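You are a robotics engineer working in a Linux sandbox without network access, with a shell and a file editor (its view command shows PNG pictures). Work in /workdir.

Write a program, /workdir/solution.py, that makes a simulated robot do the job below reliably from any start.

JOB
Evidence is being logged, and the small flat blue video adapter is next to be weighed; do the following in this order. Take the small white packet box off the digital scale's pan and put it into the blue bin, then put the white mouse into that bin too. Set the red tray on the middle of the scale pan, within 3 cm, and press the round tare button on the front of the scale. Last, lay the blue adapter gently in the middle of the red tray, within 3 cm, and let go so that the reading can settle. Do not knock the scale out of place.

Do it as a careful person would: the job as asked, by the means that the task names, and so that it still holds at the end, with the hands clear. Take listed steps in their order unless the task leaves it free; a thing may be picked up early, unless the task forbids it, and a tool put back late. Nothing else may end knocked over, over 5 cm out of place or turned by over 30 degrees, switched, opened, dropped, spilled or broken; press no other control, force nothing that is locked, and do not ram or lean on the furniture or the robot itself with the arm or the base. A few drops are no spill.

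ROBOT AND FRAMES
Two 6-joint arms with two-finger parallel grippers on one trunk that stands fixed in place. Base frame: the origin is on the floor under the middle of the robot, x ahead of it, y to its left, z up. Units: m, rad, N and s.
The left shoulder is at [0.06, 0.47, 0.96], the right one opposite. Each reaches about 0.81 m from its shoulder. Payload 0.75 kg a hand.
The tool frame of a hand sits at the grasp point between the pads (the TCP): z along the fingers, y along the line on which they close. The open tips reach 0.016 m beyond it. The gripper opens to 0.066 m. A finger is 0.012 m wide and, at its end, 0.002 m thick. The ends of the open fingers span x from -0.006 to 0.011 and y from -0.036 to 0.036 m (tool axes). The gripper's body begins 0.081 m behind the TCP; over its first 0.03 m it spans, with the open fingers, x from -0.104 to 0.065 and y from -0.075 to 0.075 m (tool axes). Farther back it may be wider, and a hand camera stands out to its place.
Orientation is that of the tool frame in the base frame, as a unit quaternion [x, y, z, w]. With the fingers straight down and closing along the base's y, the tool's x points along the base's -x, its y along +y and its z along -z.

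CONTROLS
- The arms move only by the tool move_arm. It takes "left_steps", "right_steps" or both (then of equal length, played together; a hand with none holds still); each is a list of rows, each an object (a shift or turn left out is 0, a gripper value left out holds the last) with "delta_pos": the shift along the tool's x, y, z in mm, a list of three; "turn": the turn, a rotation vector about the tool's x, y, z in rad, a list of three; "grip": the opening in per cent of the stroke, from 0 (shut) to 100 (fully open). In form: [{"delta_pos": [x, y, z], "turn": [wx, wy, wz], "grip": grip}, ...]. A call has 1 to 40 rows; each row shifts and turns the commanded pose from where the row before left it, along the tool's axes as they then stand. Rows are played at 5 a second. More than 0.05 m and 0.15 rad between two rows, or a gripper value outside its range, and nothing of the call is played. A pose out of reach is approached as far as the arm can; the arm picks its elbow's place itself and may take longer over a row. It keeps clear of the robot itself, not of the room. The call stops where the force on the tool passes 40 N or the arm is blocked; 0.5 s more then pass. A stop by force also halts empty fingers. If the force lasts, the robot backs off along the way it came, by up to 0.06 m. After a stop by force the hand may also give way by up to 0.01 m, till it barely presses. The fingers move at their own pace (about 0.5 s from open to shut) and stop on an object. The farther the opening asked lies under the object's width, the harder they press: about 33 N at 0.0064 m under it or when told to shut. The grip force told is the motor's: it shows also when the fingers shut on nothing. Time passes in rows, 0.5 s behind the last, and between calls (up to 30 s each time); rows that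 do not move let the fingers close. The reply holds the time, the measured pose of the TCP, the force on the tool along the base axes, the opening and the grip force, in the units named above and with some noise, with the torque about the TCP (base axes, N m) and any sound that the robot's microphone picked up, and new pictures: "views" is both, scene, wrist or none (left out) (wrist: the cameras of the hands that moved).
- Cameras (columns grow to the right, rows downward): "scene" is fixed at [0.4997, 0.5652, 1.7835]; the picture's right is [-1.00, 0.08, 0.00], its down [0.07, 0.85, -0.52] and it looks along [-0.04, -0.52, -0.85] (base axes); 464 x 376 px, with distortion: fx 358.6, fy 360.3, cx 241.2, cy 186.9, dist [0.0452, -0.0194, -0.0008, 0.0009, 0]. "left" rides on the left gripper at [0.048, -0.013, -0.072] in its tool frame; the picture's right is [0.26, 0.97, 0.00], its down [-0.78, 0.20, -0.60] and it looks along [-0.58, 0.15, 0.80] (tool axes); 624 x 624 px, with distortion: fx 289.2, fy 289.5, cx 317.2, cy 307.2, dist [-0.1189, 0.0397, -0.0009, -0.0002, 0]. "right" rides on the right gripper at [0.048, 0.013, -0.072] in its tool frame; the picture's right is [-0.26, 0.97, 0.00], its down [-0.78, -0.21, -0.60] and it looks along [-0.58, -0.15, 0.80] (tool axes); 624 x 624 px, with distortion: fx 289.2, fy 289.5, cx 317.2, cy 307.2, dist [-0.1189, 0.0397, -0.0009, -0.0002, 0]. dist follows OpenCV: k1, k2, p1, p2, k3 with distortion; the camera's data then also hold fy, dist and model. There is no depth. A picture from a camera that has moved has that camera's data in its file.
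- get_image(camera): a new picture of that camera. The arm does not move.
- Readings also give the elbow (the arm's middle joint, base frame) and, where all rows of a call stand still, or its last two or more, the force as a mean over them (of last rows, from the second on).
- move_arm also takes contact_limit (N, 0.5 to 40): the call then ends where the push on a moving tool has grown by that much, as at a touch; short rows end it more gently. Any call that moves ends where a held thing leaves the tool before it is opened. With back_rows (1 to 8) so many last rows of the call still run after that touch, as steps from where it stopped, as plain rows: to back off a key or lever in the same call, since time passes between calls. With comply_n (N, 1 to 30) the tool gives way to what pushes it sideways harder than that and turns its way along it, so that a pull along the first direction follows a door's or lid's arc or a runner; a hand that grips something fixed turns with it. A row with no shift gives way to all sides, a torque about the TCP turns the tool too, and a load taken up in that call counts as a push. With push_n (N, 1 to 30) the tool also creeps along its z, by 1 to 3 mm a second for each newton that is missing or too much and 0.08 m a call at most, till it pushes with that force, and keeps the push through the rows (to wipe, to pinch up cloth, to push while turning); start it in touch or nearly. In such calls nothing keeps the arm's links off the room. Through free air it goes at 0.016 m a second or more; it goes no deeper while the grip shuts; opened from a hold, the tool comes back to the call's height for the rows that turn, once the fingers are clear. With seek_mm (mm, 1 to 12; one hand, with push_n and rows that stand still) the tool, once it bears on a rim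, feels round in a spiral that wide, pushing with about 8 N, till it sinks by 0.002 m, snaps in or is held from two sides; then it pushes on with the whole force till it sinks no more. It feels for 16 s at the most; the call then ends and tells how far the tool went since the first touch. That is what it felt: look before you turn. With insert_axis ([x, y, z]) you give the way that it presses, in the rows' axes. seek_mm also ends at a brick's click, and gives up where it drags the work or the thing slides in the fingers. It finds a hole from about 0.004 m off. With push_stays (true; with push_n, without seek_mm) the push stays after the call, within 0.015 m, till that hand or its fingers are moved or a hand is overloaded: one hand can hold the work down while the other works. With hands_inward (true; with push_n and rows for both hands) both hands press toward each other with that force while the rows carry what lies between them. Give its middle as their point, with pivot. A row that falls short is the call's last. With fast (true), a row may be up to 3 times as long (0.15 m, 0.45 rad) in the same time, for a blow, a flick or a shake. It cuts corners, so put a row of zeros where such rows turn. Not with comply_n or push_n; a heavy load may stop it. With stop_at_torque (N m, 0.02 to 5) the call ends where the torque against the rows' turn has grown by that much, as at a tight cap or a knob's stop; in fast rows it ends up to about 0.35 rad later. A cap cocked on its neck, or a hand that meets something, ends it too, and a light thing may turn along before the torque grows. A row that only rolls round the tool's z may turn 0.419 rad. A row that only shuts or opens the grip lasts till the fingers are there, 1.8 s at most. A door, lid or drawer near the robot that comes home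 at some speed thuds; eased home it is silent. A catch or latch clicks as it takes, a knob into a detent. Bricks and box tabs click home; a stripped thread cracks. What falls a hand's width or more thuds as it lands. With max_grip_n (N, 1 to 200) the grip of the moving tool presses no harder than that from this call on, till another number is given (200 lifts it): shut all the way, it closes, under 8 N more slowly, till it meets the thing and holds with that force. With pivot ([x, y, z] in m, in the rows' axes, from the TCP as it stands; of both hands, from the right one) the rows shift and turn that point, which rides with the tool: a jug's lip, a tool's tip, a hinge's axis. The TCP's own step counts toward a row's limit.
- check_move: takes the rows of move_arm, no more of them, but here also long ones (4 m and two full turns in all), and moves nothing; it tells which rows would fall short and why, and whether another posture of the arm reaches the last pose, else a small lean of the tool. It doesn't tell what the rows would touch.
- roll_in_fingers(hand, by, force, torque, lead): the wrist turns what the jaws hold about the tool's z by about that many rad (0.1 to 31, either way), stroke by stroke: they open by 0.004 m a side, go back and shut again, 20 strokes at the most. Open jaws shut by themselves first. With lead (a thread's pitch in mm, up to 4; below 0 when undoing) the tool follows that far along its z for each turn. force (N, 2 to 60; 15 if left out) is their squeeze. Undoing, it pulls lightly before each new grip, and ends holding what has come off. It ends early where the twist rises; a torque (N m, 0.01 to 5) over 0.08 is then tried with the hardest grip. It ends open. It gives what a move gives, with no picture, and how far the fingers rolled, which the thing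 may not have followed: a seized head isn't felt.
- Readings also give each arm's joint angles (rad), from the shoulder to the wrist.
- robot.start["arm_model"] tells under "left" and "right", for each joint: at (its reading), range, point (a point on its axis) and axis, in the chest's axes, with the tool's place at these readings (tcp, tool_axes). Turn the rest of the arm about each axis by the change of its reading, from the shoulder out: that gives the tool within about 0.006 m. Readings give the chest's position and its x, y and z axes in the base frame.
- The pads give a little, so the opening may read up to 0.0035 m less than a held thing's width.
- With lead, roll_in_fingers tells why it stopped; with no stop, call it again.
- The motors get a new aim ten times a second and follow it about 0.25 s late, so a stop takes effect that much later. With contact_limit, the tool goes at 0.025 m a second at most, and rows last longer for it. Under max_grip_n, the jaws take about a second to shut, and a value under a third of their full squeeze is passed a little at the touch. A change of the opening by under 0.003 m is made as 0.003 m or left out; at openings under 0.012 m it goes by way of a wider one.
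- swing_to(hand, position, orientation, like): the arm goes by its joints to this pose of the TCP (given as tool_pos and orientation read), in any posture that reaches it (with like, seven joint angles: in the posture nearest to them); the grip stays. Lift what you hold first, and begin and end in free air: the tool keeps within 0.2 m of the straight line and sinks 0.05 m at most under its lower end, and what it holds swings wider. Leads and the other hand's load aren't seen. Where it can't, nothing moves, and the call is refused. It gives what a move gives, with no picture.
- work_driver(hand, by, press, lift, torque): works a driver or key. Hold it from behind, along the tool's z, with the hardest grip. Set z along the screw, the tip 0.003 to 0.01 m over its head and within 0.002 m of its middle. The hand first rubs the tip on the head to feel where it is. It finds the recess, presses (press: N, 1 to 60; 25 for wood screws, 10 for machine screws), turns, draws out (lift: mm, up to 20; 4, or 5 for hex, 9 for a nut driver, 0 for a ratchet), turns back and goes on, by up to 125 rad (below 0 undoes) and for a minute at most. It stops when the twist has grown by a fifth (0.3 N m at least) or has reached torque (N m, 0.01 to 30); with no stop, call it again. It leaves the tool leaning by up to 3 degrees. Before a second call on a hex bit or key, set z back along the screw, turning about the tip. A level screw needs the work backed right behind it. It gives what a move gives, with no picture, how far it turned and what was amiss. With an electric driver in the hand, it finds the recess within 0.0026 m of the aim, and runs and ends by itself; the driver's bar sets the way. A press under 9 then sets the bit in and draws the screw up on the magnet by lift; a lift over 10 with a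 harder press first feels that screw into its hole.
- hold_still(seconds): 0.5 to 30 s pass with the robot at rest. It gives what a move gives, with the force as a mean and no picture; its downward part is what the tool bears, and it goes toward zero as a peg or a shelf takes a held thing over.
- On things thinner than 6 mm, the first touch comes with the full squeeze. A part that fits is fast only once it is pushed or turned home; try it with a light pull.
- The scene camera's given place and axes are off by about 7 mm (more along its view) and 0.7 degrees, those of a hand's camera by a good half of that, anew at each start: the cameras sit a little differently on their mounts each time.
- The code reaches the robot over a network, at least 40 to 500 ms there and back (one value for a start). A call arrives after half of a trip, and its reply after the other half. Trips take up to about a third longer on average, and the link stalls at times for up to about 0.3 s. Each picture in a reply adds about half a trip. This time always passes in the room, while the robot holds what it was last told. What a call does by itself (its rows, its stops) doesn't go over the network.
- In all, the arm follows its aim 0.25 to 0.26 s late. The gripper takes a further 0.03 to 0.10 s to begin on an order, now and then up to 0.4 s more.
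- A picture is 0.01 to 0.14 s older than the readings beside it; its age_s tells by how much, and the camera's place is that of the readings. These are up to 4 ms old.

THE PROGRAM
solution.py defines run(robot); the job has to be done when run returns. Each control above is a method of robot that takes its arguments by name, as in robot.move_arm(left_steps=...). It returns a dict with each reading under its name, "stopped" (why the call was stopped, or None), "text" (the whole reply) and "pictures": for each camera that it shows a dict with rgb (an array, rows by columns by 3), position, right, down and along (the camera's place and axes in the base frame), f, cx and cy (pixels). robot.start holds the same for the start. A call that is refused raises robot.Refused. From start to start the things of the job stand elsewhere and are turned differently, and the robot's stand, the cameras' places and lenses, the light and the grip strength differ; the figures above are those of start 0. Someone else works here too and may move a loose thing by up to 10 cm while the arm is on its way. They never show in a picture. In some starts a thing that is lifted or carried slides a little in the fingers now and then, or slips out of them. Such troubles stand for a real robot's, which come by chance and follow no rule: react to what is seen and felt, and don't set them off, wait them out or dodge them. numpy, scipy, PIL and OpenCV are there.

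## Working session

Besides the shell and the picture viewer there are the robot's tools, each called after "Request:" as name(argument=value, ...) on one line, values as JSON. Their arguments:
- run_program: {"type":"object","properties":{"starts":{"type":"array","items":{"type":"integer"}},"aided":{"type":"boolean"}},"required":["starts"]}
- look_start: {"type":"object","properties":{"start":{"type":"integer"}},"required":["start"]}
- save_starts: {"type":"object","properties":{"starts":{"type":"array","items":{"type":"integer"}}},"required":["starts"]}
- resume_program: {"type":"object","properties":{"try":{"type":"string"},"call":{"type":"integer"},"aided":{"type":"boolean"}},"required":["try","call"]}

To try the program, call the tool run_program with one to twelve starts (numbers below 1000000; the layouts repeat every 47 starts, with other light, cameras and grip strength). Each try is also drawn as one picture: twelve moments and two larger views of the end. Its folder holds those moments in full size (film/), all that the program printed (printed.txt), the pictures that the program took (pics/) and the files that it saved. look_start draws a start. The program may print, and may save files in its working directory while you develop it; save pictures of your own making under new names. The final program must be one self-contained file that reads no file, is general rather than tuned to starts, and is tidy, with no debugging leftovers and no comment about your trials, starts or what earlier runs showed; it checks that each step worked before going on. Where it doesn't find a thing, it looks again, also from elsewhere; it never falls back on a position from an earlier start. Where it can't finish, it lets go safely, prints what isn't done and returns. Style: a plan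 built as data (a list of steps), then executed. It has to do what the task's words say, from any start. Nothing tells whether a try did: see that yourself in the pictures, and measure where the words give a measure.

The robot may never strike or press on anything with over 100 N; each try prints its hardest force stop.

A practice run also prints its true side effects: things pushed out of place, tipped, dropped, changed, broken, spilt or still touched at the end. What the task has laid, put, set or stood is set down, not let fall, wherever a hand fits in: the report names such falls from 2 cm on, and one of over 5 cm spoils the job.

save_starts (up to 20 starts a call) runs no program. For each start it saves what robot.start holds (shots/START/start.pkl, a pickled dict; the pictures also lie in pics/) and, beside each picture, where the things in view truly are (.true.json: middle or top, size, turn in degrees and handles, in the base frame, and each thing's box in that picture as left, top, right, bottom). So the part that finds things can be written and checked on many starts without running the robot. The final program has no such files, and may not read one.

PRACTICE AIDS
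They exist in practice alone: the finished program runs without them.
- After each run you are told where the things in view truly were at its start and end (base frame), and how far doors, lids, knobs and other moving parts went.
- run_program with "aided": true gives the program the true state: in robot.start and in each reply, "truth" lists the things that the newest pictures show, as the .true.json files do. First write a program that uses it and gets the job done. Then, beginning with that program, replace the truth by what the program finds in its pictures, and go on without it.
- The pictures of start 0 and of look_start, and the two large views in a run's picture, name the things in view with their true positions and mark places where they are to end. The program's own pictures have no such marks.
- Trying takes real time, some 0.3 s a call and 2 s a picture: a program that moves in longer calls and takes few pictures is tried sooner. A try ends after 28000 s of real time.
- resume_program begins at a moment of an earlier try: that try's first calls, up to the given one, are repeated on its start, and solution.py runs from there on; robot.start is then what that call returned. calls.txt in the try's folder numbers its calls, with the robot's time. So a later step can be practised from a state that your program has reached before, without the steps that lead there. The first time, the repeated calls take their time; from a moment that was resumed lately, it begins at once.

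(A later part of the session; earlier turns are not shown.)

```bash
cd /workdir/runs/006_start1; ls | head -60 | tr '\n' ' '; cat dbg.txt | cut -c1-330
```

```text
calls.pkl calls.txt dbg.txt film film.png pics printed.txt solution.py v000.jpg v003.jpg v004.jpg v005.jpg v008.jpg v015.jpg v024.jpg v028.jpg v031.jpg v032.jpg v035.jpg v041.jpg v043.jpg v046.jpg v049.jpg v052.jpg v054.jpg v055.jpg v060.jpg v066.jpg v068.jpg v071.jpg v074.jpg v077.jpg v079.jpg v080.jpg v085.jpg #0 look scene ['scale', 'box'] 1.6s | sca 0.95/0.8 (25 -17 -0 y-0)
   #1 t4 l n7 to [0.3  0.48 1.12] err [-1.4 -0.6 -0.9] 0.3 F[8.4, -0.5, 9.3] w66.0
   #2 t7 r n8 to [ 0.31 -0.38  1.12] err [-0.1 -0.4  0.5] 0.6 F[10.9, 4.4, 10.0] w66.0
#3 look scene ['scale', 'box'] 1.2s | sca 0.94/1.0 (23 -13 -0 y-1) | box 1.00/1.0 (22 -13 -0 y-0)
#4 look right ['bin', 'tray', 'mouse'] 6.7s | sca 0.99/0.3 (21 -11 -0 y-1) | bin 0.92/0.9 (15 -13 -0 y-1) | tra 1.00/1.0 (9 -11 1 y-2) | mou 1.00/1.0 (11 -7 1 y-2) | 0 0.81/1.0 | 1 1.00/1.0
#5 look left ['adapter'] 1.4s | sca? 1.00/0.1 (20 -10 -0 y-1) | ada 1.00/1.0 (26 -5 0 y-3) | 0 1.00/1.0 | 1 0.74/1.0
plan [('r', 'box', 'bin')] cost 0.7 tilt 32 target [ 0.604 -0.303  0.847] lean 0 1.8s
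   #6 t23 r n14 to [ 0.489 -0.069  1.077] err [-3.8  2.7  6.3] 0.5 F[6.1, 7.7, 10.0] w66.0
   #7 t24 r n1 to [ 0.489 -0.069  1.077] err [ 1.1 -0.3  1.9] 0.2 F[4.9, 7.0, 8.5] w66.0
#8 look right ['box'] 2.1s | sca 0.96/0.3 (18 -10 -0 y-1) | box 1.00/1.0 (16 -10 -0 y-1) | bin 1.00/0.4 (14 -12 -0 y-1) | 0 0.69/1.0 | 1 1.00/1.0
   #9 t28 r n2 to [ 0.487 -0.069  1.077] err [ 0.8  3.7 -8.9] 1.0 F[14.4, 16.9, 9.1] w66.0
   #10 t30 r n1 to [ 0.487 -0.069  1.077] err [  0.3   0.3 -13.1] 1.4 F[20.1, 27.7, 11.0] w66.0
   #11 t31 r n1 to [ 0.487 -0.069  1.077] err [-0.8  1.3  2.4] 0.4 F[7.5, 11.6, 1.0] w66.0
   #12 t32 r n3 to [ 0.503 -0.069  1.051] err [-0.7 -2.3 -4.3] 0.4 F[-7.2, -9.9, -5.0] w66.0
   #13 t34 r n1 to [ 0.503 -0.069  1.051] err [-0.2 -2.7 11.6] 0.6 F[-20.2, -25.9, -13.5] w66.0
   #14 t35 r n1 to [ 0.503 -0.069  1.051] err [-0.6  1.8 -1.8] 0.3 F[-6.0, -9.5, -1.7] w66.0
#15 look right [] 0.5s | sca 0.90/0.3 (17 -10 -0 y-1) | box 1.00/1.0 (16 -10 0 y-1) | bin? 0.76/0.2 (14 -11 -0 y-1) | 0 0.72/0.7 | 1 1.00/1.0
   #16 t37 r n1 to [ 0.506 -0.07   1.047] err [ 1.1 -1.1 -0.3] 0.2 F[2.2, 4.4, 2.9] w66.0
   #17 t38 r n1 to [ 0.506 -0.07   1.047] err [ 0.5 -0.1 -3.7] 0.5 F[16.7, 19.5, 8.7] w66.0
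   #18 t40 r n1 to [ 0.506 -0.07   1.047] err [-0.5  1.2  8.3] 0.8 F[11.3, 14.5, 5.2] w66.0
   #19 t41 r n1 to [ 0.506 -0.07   1.047] err [-0.3  0.3 -9.4] 0.8 F[20.3, 26.6, 9.2] w66.0
   #20 t43 r n6 to [ 0.521 -0.07   1.021] err [ 1.  -0.9  7.5] 0.7 F[-19.3, -19.8, -7.7] w66.0
   #21 t44 r n1 to [ 0.521 -0.07   1.021] err [-0.3 -0.4 -4. ] 0.4 F[7.6, 8.5, 8.4] w66.0
   #22 t45 r n1 to [ 0.521 -0.07   1.021] err [-0.5 -1.3  3. ] 0.4 F[-7.2, -9.3, -1.4] w66.0
   #23 t47 r n1 to [ 0.521 -0.07   1.021] err [-0.4  1.4 -1.6] 0.1 F[6.8, 8.5, 7.6] w66.0
#24 look right [] 0.6s | sca? 0.83/0.2 (17 -10 -0 y-1) | box 0.99/1.0 (16 -11 -0 y-1) | bin? 1.00/0.1 (14 -11 -0 y-1) | 0? 0.89/0.2 | 1 0.94/1.0
   #25 grip 0 -> 49.3 force 12.9
   #26 t52 r n4 to [ 0.505 -0.068  1.042] err [ -0.    0.9 -12. ] 1.1 F[-0.2, -0.8, -12.5] w49.3
   #27 t53 r n1 to [ 0.505 -0.068  1.042] err [ 0.   0.8 -0.5] 0.3 F[-0.5, -2.4, -11.3] w49.3
#28 look right [] 0.3s | sca? 0.94/0.2 (16 -10 -0 y-1) | box 0.96/1.0 (17 -10 1 y-0 t1/1) | bin? 0.81/0.2 (14 -11 -0 y-1) | 1? 0.89/0.3
plan [('r', 'box', 'bin'), ('r', 'mouse', 'bin')] cost 1.0 tilt 90 target [ 0.574 -0.226  0.848] lean 0 5.0s
   #29 t62 r n12 to [ 0.553 -0.228  1.018] err [-2.7 -1.2  6. ] 0.9 F[6.9, 5.0, 6.9] w49.3
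   #30 t63 r n1 to [ 0.553 -0.228  1.018] err [-0.3 -1.8  4.9] 0.7 F[-18.7, -11.8, -8.9] w49.3
#31 look scene [] 0.4s | sca 0.93/0.9 (17 -10 -0 y-1) | bin 1.00/0.5 (14 -12 -0 y-1) | tra? 0.73/0.3 (8 -12 1 y-1) | mou 1.00/1.0 (10 -8 1 y-1) | ada 0.96/1.0 (23 -5 -0 y-3)
#32 look right [] 0.3s | sca? 0.98/0.1 (16 -10 0 y-1) | box 0.97/1.0 (13 -11 0 y-0 t1/1) | bin? 0.96/0.2 (13 -11 -0 y-1) | 1? 0.93/0.3
   #33 t67 r n4 to [ 0.559 -0.228  0.979] err [-0.4  1.1 -0.3] 0.5 F[3.3, 2.7, 6.1] w49.3
   #34 t69 r n4 to [ 0.567 -0.227  0.934] err [-0.6  0.2  0.4] 0.4 F[3.9, 2.7, 6.2] w49.3
#35 look right [] 0.3s | sca? 1.00/0.0 (16 -10 -0 y-1) | box 0.99/0.9 (12 -11 2 y0 t0/1) | bin? 0.91/0.1 (12 -12 -0 y-1) | 1? 0.84/0.3
   #36 t71 r n1 to [ 0.566 -0.227  0.931] err [ 0.4 -1.2 -0.4] 0.5 F[3.8, 3.6, 6.0] w49.3
   #37 t73 r n7 to [ 0.568 -0.227  0.917] err [0.8 0.9 0.2] 0.4 F[5.7, 4.8, 6.5] w49.3 touch
   #38 grip 62 -> 62.2 force 0.0
   #39 t78 r n5 to [ 0.562 -0.227  0.957] err [-1.8  1.7 -5.9] 0.5 F[-1.4, -1.7, -10.6] w62.2
   #40 t80 r n6 to [ 0.552 -0.228  1.016] err [0.7 0.7 0.5] 0.3 F[4.8, 1.9, -6.2] w62.2
#41 look right ['box'] 1.6s | sca? 1.00/0.1 (16 -10 0 y-1) | box 1.00/0.8 (12 -12 3 y-1) | bin 1.00/0.4 (12 -12 0 y-1) | 0 0.82/1.0 | 1 0.91/1.0
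plan [('r', 'mouse', 'bin')] cost 0.6 tilt 6 target [ 0.596 -0.32   0.85 ] lean 3 1.8s
   #42 t87 r n12 to [ 0.359 -0.316  0.923] err [ 0.5 -1.2  5.5] 1.4 F[2.7, 0.6, 8.1] w66.0
#43 look right ['mouse'] 5.6s | sca? 0.94/0.1 (16 -10 0 y-1) | box 1.00/0.5 (10 -12 2 y-1) | bin 1.00/0.6 (11 -11 0 y-1) | tra 1.00/0.4 (6 -9 1 y-1) | mou 0.94/1.0 (8 -8 1 y-2) | 0 1.00/1.0 | 1 1.00/1.0
   #44 t94 r n1 to [ 0.357 -0.315  0.923] err [-1.7  1.2 -0.5] 0.2 F[-13.5, -7.3, -2.0] w66.0
   #45 t96 r n3 to [ 0.355 -0.316  0.893] err [0.1 0.9 0.1] 0.0 F[2.0, 2.6, 7.3] w66.0
#46 look right [] 0.4s | bin 0.99/0.4 (11 -11 -0 y-1) | tra? 1.00/0.2 (5 -9 0 y-0) | mou 0.92/1.0 (8 -8 2 y-2) | 0 0.98/1.0 | 1 1.00/1.0
   #47 t98 r n1 to [ 0.355 -0.316  0.888] err [ 0.5 -0.5 -0.4] 0.2 F[2.0, 2.1, 7.5] w66.0
   #48 t101 r n8 to [ 0.353 -0.317  0.858] err [0.4 0.2 0.3] 0.4 F[3.9, 0.8, 6.8] w66.0
#49 look right [] 0.4s | bin? 1.00/0.3 (11 -11 -0 y-1) | tra? 1.00/0.1 (5 -8 0 y-0) | mou 0.74/1.0 (8 -7 1 y-2) | 0 0.88/0.9 | 1 1.00/1.0
   #50 grip 0 -> 60.9 force 23.0
   #51 t105 r n4 to [ 0.354 -0.317  0.888] err [-1. -0. -4.] 0.6 F[-0.4, -0.1, -12.4] w60.9
#52 look right [] 0.4s | bin 1.00/0.3 (11 -12 -0 y-1) | tra? 0.98/0.2 (5 -8 0 y0) | mou 0.76/1.0 (7 -8 3 y-1 t3/0) | 0? 0.97/0.7 | 1? 1.00/0.9
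plan [('r', 'mouse', 'bin')] cost 0.5 tilt 90 target [ 0.593 -0.32   0.851] lean 5 1.3s
   #53 t115 r n33 to [ 0.593 -0.319  0.968] err [ 0.7 -1.8  0.7] 0.3 F[26.8, 7.7, 7.3] w60.9
#54 look scene [] 0.5s | sca 0.93/1.0 (15 -10 -0 y-1) | box 1.00/0.7 (9 -13 3 y-1) | bin 0.94/0.6 (11 -13 -0 y-1) | tra 0.86/0.2 (5 -9 1 y0) | mou 1.00/0.4 (5 -13 2 y-1 t5/3) | ada 0.95/1.0 (23 -5 0 y-3)
#55 look right [] 0.6s | box 0.98/0.5 (9 -13 3 y-1) | bin? 0.97/0.3 (8 -13 -0 y-1) | tra? 0.95/0.2 (3 -10 1 y-0) | mou 0.76/1.0 (6 -12 6 y-0 t4/3) | 0? 0.63/0.7 | 1? 0.72/0.9
   #56 t119 r n4 to [ 0.59  -0.322  0.928] err [ -1.2   0.9 -11.1] 1.2 F[33.7, 8.5, 1.0] w60.9
   #57 t120 r n1 to [ 0.59  -0.322  0.928] err [-0.8 -0.7 -1.2] 0.1 F[5.7, 2.8, -7.6] w60.9
   #58 t122 r n4 to [ 0.59  -0.322  0.883] err [ 1.7 -0.3 11.4] 1.5 F[6.9, 1.0, 6.5] w60.9
   #59 t123 r n1 to [ 0.59  -0.322  0.883] err [-1.5 -0.1 -0.9] 0.5 F[-28.0, -7.2, -3.7] w60.9
#60 look right [] 0.5s | box? 1.00/0.3 (9 -13 3 y-1) | bin? 0.92/0.1 (8 -13 -0 y-2) | mou 0.86/1.0 (5 -12 3 y0 t5/4) | 0? 0.10/0.7 | 1? 0.22/0.9
   #61 t125 r n1 to [ 0.59  -0.321  0.881] err [1.1 0.3 0.8] 0.6 F[-26.1, -7.3, -1.5] w60.9
   #62 t128 r n8 to [ 0.59  -0.321  0.867] err [-1.3  1.8 -0.3] 0.1 F[-1.1, -0.6, 5.3] w60.9 touch
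   #63 grip 66 -> 66.0 force 0.0
   #64 t132 r n5 to [ 0.589 -0.319  0.906] err [-2.1  0.3 -7.9] 1.2 F[-3.1, -1.4, -10.1] w66.0
   #65 t134 r n6 to [ 0.589 -0.319  0.966] err [ 0.2 -1.3  1.4] 0.5 F[-4.5, -1.5, -10.0] w66.0
#66 look right ['mouse'] 3.8s | box 0.98/0.5 (9 -13 3 y-1) | bin 1.00/0.3 (7 -14 -0 y-1) | tra? 0.95/0.2 (2 -10 1 y-1) | mou 1.00/1.0 (6 -13 4 y-1) | 0? 0.57/1.0 | 1 0.81/1.0
plan [('r', 'tray', 'scale')] cost 1.0 tilt 21 target [ 0.524 -0.001  0.945] lean 0 2.5s
   #67 t147 r n22 to [ 0.384 -0.477  0.928] err [-2.6 -0.2  2.6] 1.4 F[2.1, 0.6, 7.5] w32.6
#68 look right ['tray'] 1.7s | bin? 1.00/0.1 (7 -14 -0 y-2) | tra 0.99/0.8 (1 -9 1 y-1) | 0 1.00/1.0 | 1 0.95/1.0
   #69 t150 r n1 to [ 0.383 -0.475  0.928] err [-0.2  0.6 -1.2] 0.3 F[-13.5, -3.0, -3.4] w32.6
   #70 t152 r n3 to [ 0.392 -0.475  0.899] err [ 1.  -0.1  0.8] 0.2 F[2.4, 1.0, 8.1] w32.6
#71 look right [] 0.4s | tra 0.99/0.6 (1 -9 1 y-1) | 0 1.00/1.0 | 1 0.94/1.0
   #72 t154 r n1 to [ 0.393 -0.475  0.895] err [-0.1  0.4  0.1] 0.3 F[2.7, -1.4, 9.1] w32.6
   #73 t156 r n8 to [ 0.403 -0.475  0.866] err [-1.1  1.2 -0.4] 0.6 F[-1.8, -0.5, 7.8] w32.6
#74 look right [] 0.4s | tra 0.99/0.5 (1 -9 1 y-1) | 0 1.00/1.0 | 1 0.95/1.0
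   #75 grip 0 -> 2.0 force 23.8
   #76 t161 r n4 to [ 0.392 -0.473  0.893] err [ 0.6 -0.5  0.1] 0.2 F[0.6, 1.3, -12.4] w2.0
#77 look right [] 0.3s | tra? 0.85/0.2 (1 -10 1 y-3 t1/0) | 0? 1.00/0.4 | 1? 0.73/1.0
plan [('r', 'tray', 'scale')] cost 0.0 tilt 90 target [ 0.524 -0.001  0.945] lean 0 1.3s
   #78 t171 r n31 to [ 0.487 -0.071  1.07 ] err [ 3.3 -1.8  3. ] 2.4 F[-21.3, -22.2, -15.0] w2.0
#79 look scene [] 0.6s | sca 0.92/0.6 (14 -10 -0 y-1) | box 1.00/0.6 (8 -13 3 y-0) | bin 1.00/0.7 (8 -13 -0 y-2) | tra? 1.00/0.3 (14 -12 2 y-3 t1/1) | mou 1.00/0.9 (8 -13 4 y-1) | ada 0.95/1.0 (22 -5 0 y-3)
#80 look right [] 0.4s | sca? 1.00/0.1 (14 -11 0 y-1) | box 0.98/0.6 (8 -11 3 y-1) | bin? 1.00/0.3 (8 -14 -0 y-1) | tra? 0.90/0.2 (12 -12 5 y-3 t2/1) | 0? 1.00/0.4 | 1? 0.70/1.0
   #81 t175 r n5 to [ 0.503 -0.056  1.029] err [ 1.  -1.7 -0.9] 0.4 F[5.4, 5.9, 7.6] w2.0
   #82 t177 r n4 to [ 0.51  -0.049  0.984] err [-0.3 -1.4 -7. ] 0.5 F[11.6, 11.6, 6.2] w2.0
   #83 t178 r n1 to [ 0.51  -0.049  0.984] err [-1.4  0.8  6.1] 0.4 F[-23.9, -25.5, -9.8] w2.0
   #84 t179 r n1 to [ 0.51  -0.049  0.984] err [-0.2  0.7 -2.4] 0.2 F[3.4, 3.9, 5.3] w2.0
#85 look right [] 0.4s | sca? 0.86/0.0 (14 -11 -0 y-1) | box? 1.00/0.1 (8 -12 3 y-1) | tra? 0.88/0.2 (12 -10 4 y-2 t1/1) | 0? 1.00/0.4 | 1? 0.71/1.0
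   #86 t181 r n1 to [ 0.51  -0.049  0.981] err [ 1.5 -0.  -7.3] 0.9 F[26.3, 27.5, 7.6] w2.0
   #87 STOP stopped in row 2 (right hand): the force on the tool passed its limit at 40 N (the readings are from after the stop); the commanded pose is now the measured one ['stops so far: 1, the hardest at 40 N', 'stopped in row 2 (right hand): the force on the tool passed its limit at 40 N (the readings are from after the stop
SETBACK the right arm was stopped: stopped in row 2 (right hand): the force on the tool passed its limit at 40 N (the readings are from after the stop); the commanded pose is now the measured one
Traceback (most recent call last):
  File "solution.py", line 1435, in run
    try: _run(_Spy(robot))
         ~~~~^^^^^^^^^^^^^
  File "solution.py", line 1364, in run
    if not carry_out(step, cell):
           ~~~~~~~~~^^^^^^^^^^^^
  File "solution.py", line 1353, in carry_out
    if step.attempt(cell):
       ~~~~~~~~~~~~^^^^^^
  File "solution.py", line 1304, in attempt
    course = self.choose(cell)
  File "solution.py", line 1216, in choose
    sides = [side for side in SHOULDERS if distance(side, self.name) < 0.76]
                                           ~~~~~~~~^^^^^^^^^^^^^^^^^
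  File "solution.py", line 1214, in distance
    return length((poses[name][:3, 3] - SHOULDERS[side])[:2])
                   ~~~~~^^^^^^
KeyError: 'tray'
```

View /workdir/runs/006_start1/film.png

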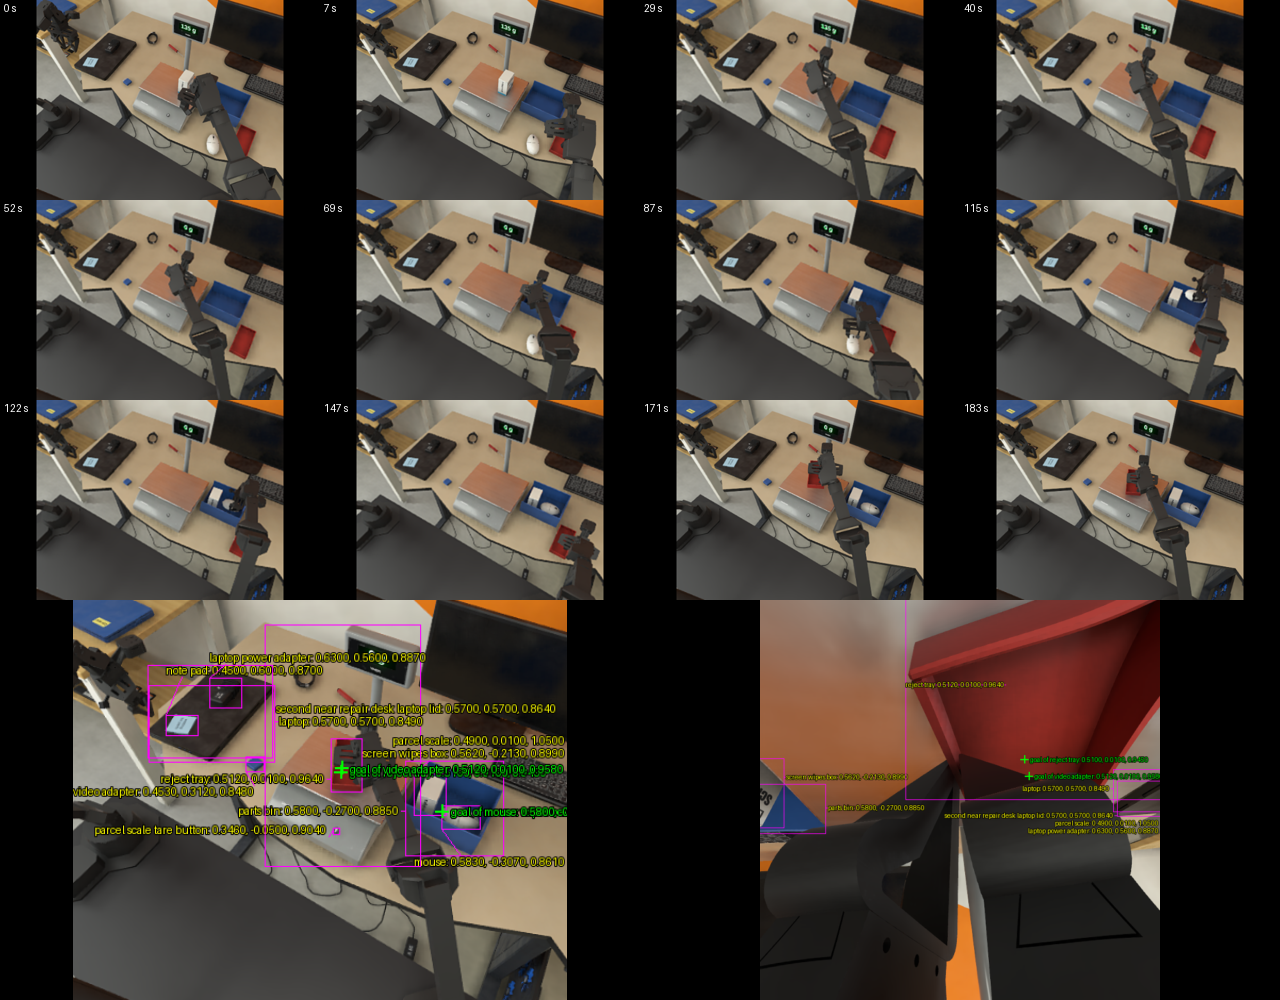

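```bash
cd /workdir; ls; ls dev dev/src runs; wc -l dev/src/*.py; cat dev/build.sh
```

```text
dev
pics
runs
shots
solution.py
start0
dev:
ana.py
ana2.py
build.sh
cams.py
cams_005_start5.pkl
cams_005_start8.pkl
debug.py
e1.py
e2.py
fake.py
fit0.py
g.pkl
geo.py
grip.py
jerr.py
kin.py
m1.png
m2.png
mont.py
old
sol.py
src
t1.py
t2.py
t3.py
t4.py
t5.py
t6.py
t7.py
t8.py
t9.py
table.py
u1.py
u2.py
u3.py
u4.py
xlib.py

dev/src:
a_geometry.py
b_things.py
c_arms.py
d_pictures.py
e_estimate.py
f_search.py
g_planning.py
h_motion.py
i_cell.py
j_steps.py

runs:
004_start0
005_start13
005_start5
005_start8
006_start1
  147 dev/src/a_geometry.py
   70 dev/src/b_things.py
  101 dev/src/c_arms.py
  122 dev/src/d_pictures.py
  165 dev/src/e_estimate.py
   89 dev/src/f_search.py
  195 dev/src/g_planning.py
  134 dev/src/h_motion.py
  152 dev/src/i_cell.py
  193 dev/src/j_steps.py
 1368 total
#!/bin/bash
cd /workdir/dev; cat src/*.py > sol.py
if [ "$1" = final ]; then cp sol.py ../solution.py; elif [ "$1" = dev ]; then cat sol.py debug.py > ../solution.py; fi
```

```bash
cd /workdir/dev/src; cat a_geometry.py b_things.py c_arms.py
```

```text
"""Clear the scale, tare it with the red tray on it, and lay the blue adapter in the tray.

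The things are found by matching the edges of their models in the pictures. The same matches tell
where the hands truly are, so each grasp and each setting down is aimed by what was last seen.
"""
import copy
import itertools
from dataclasses import dataclass

import cv2
import numpy as np
from scipy.spatial import ConvexHull
from scipy.spatial.transform import Rotation

UP = np.array([0.0, 0.0, 1.0])
DEGREE = np.pi / 180
RANDOM = np.random.default_rng(0)


# ---------------------------------------------------------------- geometry

def turn(vector):
    """Rotation matrices for rotation vectors of any leading shape."""
    vector = np.asarray(vector, float)
    return Rotation.from_rotvec(vector.reshape(-1, 3)).as_matrix().reshape(vector.shape[:-1] + (3, 3))


def about(axis, angle):
    return turn(np.asarray(angle, float)[..., None] * np.eye(3)[axis])


def rotvec(matrix):
    return Rotation.from_matrix(matrix.reshape(-1, 3, 3)).as_rotvec().reshape(matrix.shape[:-1])


def frame(position=(0, 0, 0), rotation=np.eye(3)):
    """Homogeneous poses; positions and rotations broadcast against each other."""
    position = np.asarray(position, float)
    pose = np.zeros(np.broadcast_shapes(position.shape[:-1], rotation.shape[:-2]) + (4, 4))
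    pose[..., :3, :3], pose[..., :3, 3], pose[..., 3, 3] = rotation, position, 1
    return pose


def inv(pose):
    return np.linalg.inv(pose)


def apply(pose, points):
    return np.asarray(points, float) @ np.swapaxes(pose[..., :3, :3], -1, -2) + pose[..., None, :3, 3]


def shift(pose, way):
    return frame(pose[..., :3, 3] + way, pose[..., :3, :3])


def nudge(pose, twist):
    """The pose shifted by twist[:3] and turned about its own origin by twist[3:], in base axes."""
    return frame(pose[..., :3, 3] + twist[..., :3], turn(twist[..., 3:]) @ pose[..., :3, :3])


def gap(pose, goal):
    """The twist that nudges a pose onto the goal."""
    rotation = goal[..., :3, :3] @ np.swapaxes(pose[..., :3, :3], -1, -2)
    return np.concatenate([goal[..., :3, 3] - pose[..., :3, 3], rotvec(rotation)], -1)


def length(vectors):
    return np.linalg.norm(vectors, axis=-1)


def near(pose, other, distance, angle):
    twist = gap(pose, other)
    return length(twist[:3]) < distance and length(twist[3:]) < angle


def unit(vectors):
    return vectors / (length(vectors)[..., None] + 1e-12)


def block(x, y, z):
    return np.array(list(itertools.product(x, y, z)), float)


def ring(radius, count):
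    angle = (np.arange(count) + 0.5) * 2 * np.pi / count
    return radius * np.c_[np.cos(angle), np.sin(angle), np.zeros(count)]


class Shape:
    """A body of convex parts, with points along its edges to be matched in pictures.

    The parts have the named colour, the plain parts have none that is of use.
    """

    def __init__(self, parts=(), colour=None, plain_parts=(), step=0.005, lowest_edge=-1.0):
        self.colour = colour
        self.tinted_parts = np.array([True] * len(parts) + [False] * len(plain_parts))
        self.corners = np.vstack([*parts, *plain_parts])
        self.low, self.high = self.corners.min(0), self.corners.max(0)
        self.middle = (self.low + self.high) / 2
        self.planes, edges = [], []
        for part, tinted in zip([*parts, *plain_parts], self.tinted_parts):
            hull = ConvexHull(part)
            self.planes.append(np.unique(hull.equations.round(7), axis=0))
            for face, neighbours in enumerate(hull.neighbors):
                for corner, other in enumerate(neighbours):
                    flatness = hull.equations[face, :3] @ hull.equations[other, :3]
                    if other < face or flatness > 0.9999:
                        continue
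                    start, end = part[np.delete(hull.simplices[face], corner)]
                    count = max(1, round(length(end - start) / step))
                    edges += [(point, unit(end - start), flatness < 0.6, tinted)
                              for point in start + np.outer((np.arange(count) + 0.5) / count, end - start)
                              if point[2] > lowest_edge]
        self.points, self.tangents, self.creases, self.tinted = map(np.array, zip(*edges))

    def hits(self, pose, targets, shrink=0.0, reach=1.0):
        """For each part, which sight lines from the origin to the targets pass through it."""
        origin = inv(pose)[:3, 3]
        lines = (targets @ pose[:3, :3]).T
        hits = []
        for planes in self.planes:
            slope = planes[:, :3] @ lines + 1e-12
            crossing = -(planes[:, :3] @ origin + planes[:, 3] + shrink)[:, None] / slope
            hits.append(np.where(slope < 0, crossing, 0).max(0) < np.where(slope > 0, crossing, reach).min(0))
        return np.array(hits)

    def distance(self, pose, points, limit=0.08):
        """Distance of points from the body, up to the limit; a little low beside corners, negative inside."""
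        local = apply(inv(pose), points)
        close = (np.abs(local - self.middle) < (self.high - self.low) / 2 + limit).all(-1)
        flat, apart = local[close].T.astype(np.float32), np.full(close.shape, limit)
        apart[close] = np.min([(planes[:, :3] @ flat + planes[:, 3:]).max(0, initial=-1)
                               for planes in map(np.float32, self.planes)], axis=0)
        return apart

    def edges(self, pose):
        """Edge points seen from the origin, the way out across each, and which are outline, and coloured."""
        points = apply(pose, self.points)
        across = unit(np.cross(points, self.tangents @ pose[:3, :3].T))
        alike = self.tinted_parts[:, None] | ~self.tinted
        left, right = ((self.hits(pose, points + side * 2e-5 * across, reach=9.0) & alike).any(0) for side in (-1, 1))
        outline = left != right
        across[right & outline] *= -1
        keep = outline | self.creases
        keep[keep] = ~self.hits(pose, points[keep], shrink=0.0003).any(0)
        return points[keep], across[keep], outline[keep], (outline & self.tinted)[keep]


# ---------------------------------------------------------------- the things of the job
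# Each thing has its origin on the surface under it; the scale's lies under the middle of its pan.

DESK_TOP = 0.84
PAN_HALF, PAN_TOP = np.array([0.113, 0.159]), 0.105
BIN_HALF, BIN_HEIGHT, BIN_FLOOR, BIN_WALL = np.array([0.085, 0.105]), 0.09, 0.007, 0.003
TRAY_HALF, TRAY_HEIGHT, TRAY_FLOOR, TRAY_WALL = np.array([0.08, 0.04]), 0.025, 0.006, 0.004
BUTTON = frame([-0.164, -0.06, 0.066], about(1, -np.arcsin(0.51)))
DISPLAY = frame([0.13, 0.0, 0.372])


def open_box(half, height, floor, wall, front_height):
    (a, b), c = half, half - wall
    return [block((-a, -c[0]), (-b, b), (0, height)), block((c[0], a), (-b, b), (0, height)),
            block((-c[0], c[0]), (c[1], b), (0, height)), block((-c[0], c[0]), (-b, -c[1]), (0, front_height)),
            block((-c[0], c[0]), (-c[1], c[1]), (0, floor))]


def scale_parts():
    profile = [(-0.201, 0.011), (-0.201, 0.04), (-0.118, 0.088), (0.13, 0.088), (0.13, 0.011)]
    return [np.array([(x, y, z) for x, z in profile for y in (-0.1475, 0.1475)]),
            block((-0.1, 0.05), (-0.08, 0.08), (0, 0.011)),
            block((-PAN_HALF[0], PAN_HALF[0]), (-PAN_HALF[1], PAN_HALF[1]), (PAN_TOP - 0.006, PAN_TOP - 0.001)),
            np.vstack([ring(0.0125, 12) + (0.144, 0, z) for z in (0.05, 0.322)]),
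            block((0.13, 0.158), (-0.0895, 0.0895), (0.3215, 0.422)),
            apply(BUTTON, np.vstack([ring(0.01, 12) + z * UP for z in (-0.003, 0.001)]))]


def mouse_dome():
    points = [(0.0307 * np.sin(a) * u * (1 - 0.075 * np.cos(a)), 0.0528 * np.cos(a) - 0.0007,
               max(0.0, 0.0074 + 0.029 * np.sin(a) * v))
              for a in np.linspace(0, np.pi, 11) for u, v, _ in ring(1, 14)]
    return np.unique(np.round(points, 6), axis=0)


def adapter_body():
    return np.vstack([block((-a, a), (-b, b), heights) for a, b, heights in (
        (0.02, 0.017, (0.003, 0.013)), (0.017, 0.02, (0.003, 0.013)), (0.017, 0.017, (0, 0.016)))])


SHAPES = {
    "scale": Shape(plain_parts=scale_parts(), step=0.008),
    "bin": Shape(open_box(BIN_HALF, BIN_HEIGHT, BIN_FLOOR, BIN_WALL, 0.048), "blue", step=0.007),
    "tray": Shape(open_box(TRAY_HALF, TRAY_HEIGHT, TRAY_FLOOR, TRAY_WALL, TRAY_HEIGHT), "red"),
    "box": Shape(plain_parts=[block((-0.0375, 0.0375), (-0.025, 0.025), (0, 0.11))]),
    "mouse": Shape([mouse_dome()], "white", step=0.005),
    "adapter": Shape([adapter_body()], "blue", [block((-0.011, 0.011), (-0.032, -0.02), (0.005, 0.011))], 0.003),
}

# What things can be set on: its height over the owner's origin and its half size.
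SURFACES = {"scale": (PAN_TOP, PAN_HALF), "bin": (BIN_FLOOR, BIN_HALF - BIN_WALL),
            "tray": (TRAY_FLOOR, TRAY_HALF - TRAY_WALL)}

# The ways a thing can rest, if more than upright, and the turns to try when looking for it.
RESTS = {"box": [np.eye(3), about(1, np.pi / 2), about(0, np.pi / 2)]}
TURNS = {"scale": 0.7, "tray": np.pi / 2, "box": np.pi / 2}


def resting(name, rotation, spot):
    """The pose of a thing so turned that has its middle over the spot and its lowest point level with it."""
    shape = SHAPES[name]
    offset = rotation @ shape.middle
    offset[..., 2] = (rotation[..., 2, :] @ shape.corners.T).min(-1)
    return frame(spot - offset, rotation)


def middle(name, pose):
    return pose[..., :3, :3] @ SHAPES[name].middle + pose[..., :3, 3]


# ---------------------------------------------------------------- the arms

SHOULDERS = {"left": np.array([0.06, 0.47, 0.96]), "right": np.array([0.06, -0.47, 0.96])}
UPPER_ARM, FOREARM, HAND = 0.3059, 0.3, 0.1997
REACH = 0.597
FULL_OPENING, TIP = 0.066, 0.016
DOWN = np.diag([-1.0, 1.0, -1.0])


def other_side(side):
    return "left" if side == "right" else "right"


def elbow_of(side, joints):
    return SHOULDERS[side] + (about(2, joints[..., 0]) @ about(1, joints[..., 1]))[..., 2] * UPPER_ARM


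def wrist_of(tool):
    return tool[..., :3, 3] - HAND * tool[..., :3, 2]


def tool_of(side, joints):
    swing, lift, bend, twist, flex, roll = np.moveaxis(joints, -1, 0)
    forearm = about(2, swing) @ about(1, lift + bend)
    hand = forearm @ about(2, twist) @ about(1, flex) @ about(2, roll)
    return frame(elbow_of(side, joints) + forearm[..., 2] * FOREARM + hand[..., 2] * HAND, hand)


def joints_of(side, tool):
    """Joint angles, elbow up, for a pose of the tool."""
    x, y, z = np.moveaxis(wrist_of(tool) - SHOULDERS[side], -1, 0)
    bend = np.arccos(np.clip((x * x + y * y + z * z - UPPER_ARM ** 2 - FOREARM ** 2) / (2 * UPPER_ARM * FOREARM), -1, 1))
    swing = np.arctan2(y, x)
    lift = np.arctan2(np.hypot(x, y), z) - np.arctan2(FOREARM * np.sin(bend), UPPER_ARM + FOREARM * np.cos(bend))
    hand = about(1, -lift - bend) @ about(2, -swing) @ tool[..., :3, :3]
    return np.stack([swing, lift, bend, np.arctan2(hand[..., 1, 2], hand[..., 0, 2]),
                     np.arccos(np.clip(hand[..., 2, 2], -1, 1)), np.arctan2(hand[..., 2, 1], -hand[..., 2, 0])], -1)


def overreach(side, tool):
    return length(wrist_of(tool) - SHOULDERS[side]) - REACH


def within_reach(side, tool, stretch=0.0):
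    """The pose, drawn level towards the shoulder if the arm is too short for it."""
    arm = wrist_of(tool) - SHOULDERS[side]
    level = arm * (1, 1, 0)
    excess = length(level) - np.sqrt(np.maximum((REACH + stretch) ** 2 - arm[..., 2] ** 2, 0.01))
    return shift(tool, -np.maximum(excess, 0)[..., None] * unit(level))


def pointing(heading, tilt):
    """The tool tilted from straight down towards the heading, with its camera on the underside."""
    return about(2, heading) @ about(1, -np.asarray(tilt)) @ DOWN


def wedge(*sections):
    return np.array([(x * half, y, z) for half, inner, outer, z in sections for x in (-1, 1) for y in (inner, outer)])


FINGER = Shape([wedge((0.0051, 0.0009, 0.0028, 0.017), (0.0167, 0.0033, 0.018, -0.03))], "dark",
               [wedge((0.0167, 0.0033, 0.018, -0.03), (0.022, 0.003, 0.03, -0.045), (0.028, 0.003, 0.03, -0.08))],
               step=0.002, lowest_edge=-0.025)


def finger_places(opening):
    return [frame([0, side * opening / 2, 0], about(2, np.pi * (side < 0))) for side in (-1, 1)]


def rods(*ends):
    """Balls (x, y, z, radius) strung between pairs of end balls."""
    return np.vstack([np.linspace(start, end, 1 + int(np.ceil(length(np.subtract(start, end)) / (start[3] + end[3]))))
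                      for start, end in ends])


FINGER_BALLS = rods(*(pair for x in (-1, 1) for pair in (
    ((0.004 * x, 0.002, 0.0135, 0.0025), (0.011 * x, 0.011, -0.03, 0.007)),
    ((0.013 * x, 0.017, -0.047, 0.012), (0.017 * x, 0.016, -0.07, 0.013)))))
BODY_BALLS = rods(((0.024, -0.063, -0.093, 0.013), (0.024, 0.063, -0.093, 0.013)),
                  ((-0.024, -0.063, -0.093, 0.013), (-0.024, 0.063, -0.093, 0.013)),
                  ((0, -0.056, -0.103, 0.022), (0, 0.056, -0.103, 0.022)),
                  ((0.053, -0.014, -0.082, 0.016), (0.053, 0.014, -0.082, 0.016)),
                  ((-0.07, 0, -0.12, 0.032), (-0.098, 0, -0.122, 0.034)),
                  ((0, 0, -0.135, 0.048), (0, 0, -0.21, 0.048)))


def hand_balls(opening):
    """Balls that fill the hand, in the tool frame: the fingers first, then the body."""
    finger = FINGER_BALLS + (0, opening / 2, 0, 0)
    return np.vstack([finger, finger * (1, -1, 1, 1), BODY_BALLS])


def arm_balls(side, tool, opening):
    """Balls that fill the whole arm, in the base frame."""
    hand = hand_balls(opening)
    wrist, elbow, shoulder = (np.append(point, 0.04) for point in (
        wrist_of(tool), elbow_of(side, joints_of(side, tool)), SHOULDERS[side]))
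    return np.vstack([np.c_[apply(tool, hand[:, :3]), hand[:, 3] + 0.008],
                      np.linspace(wrist, elbow, 8), np.linspace(elbow, shoulder, 8)])
```

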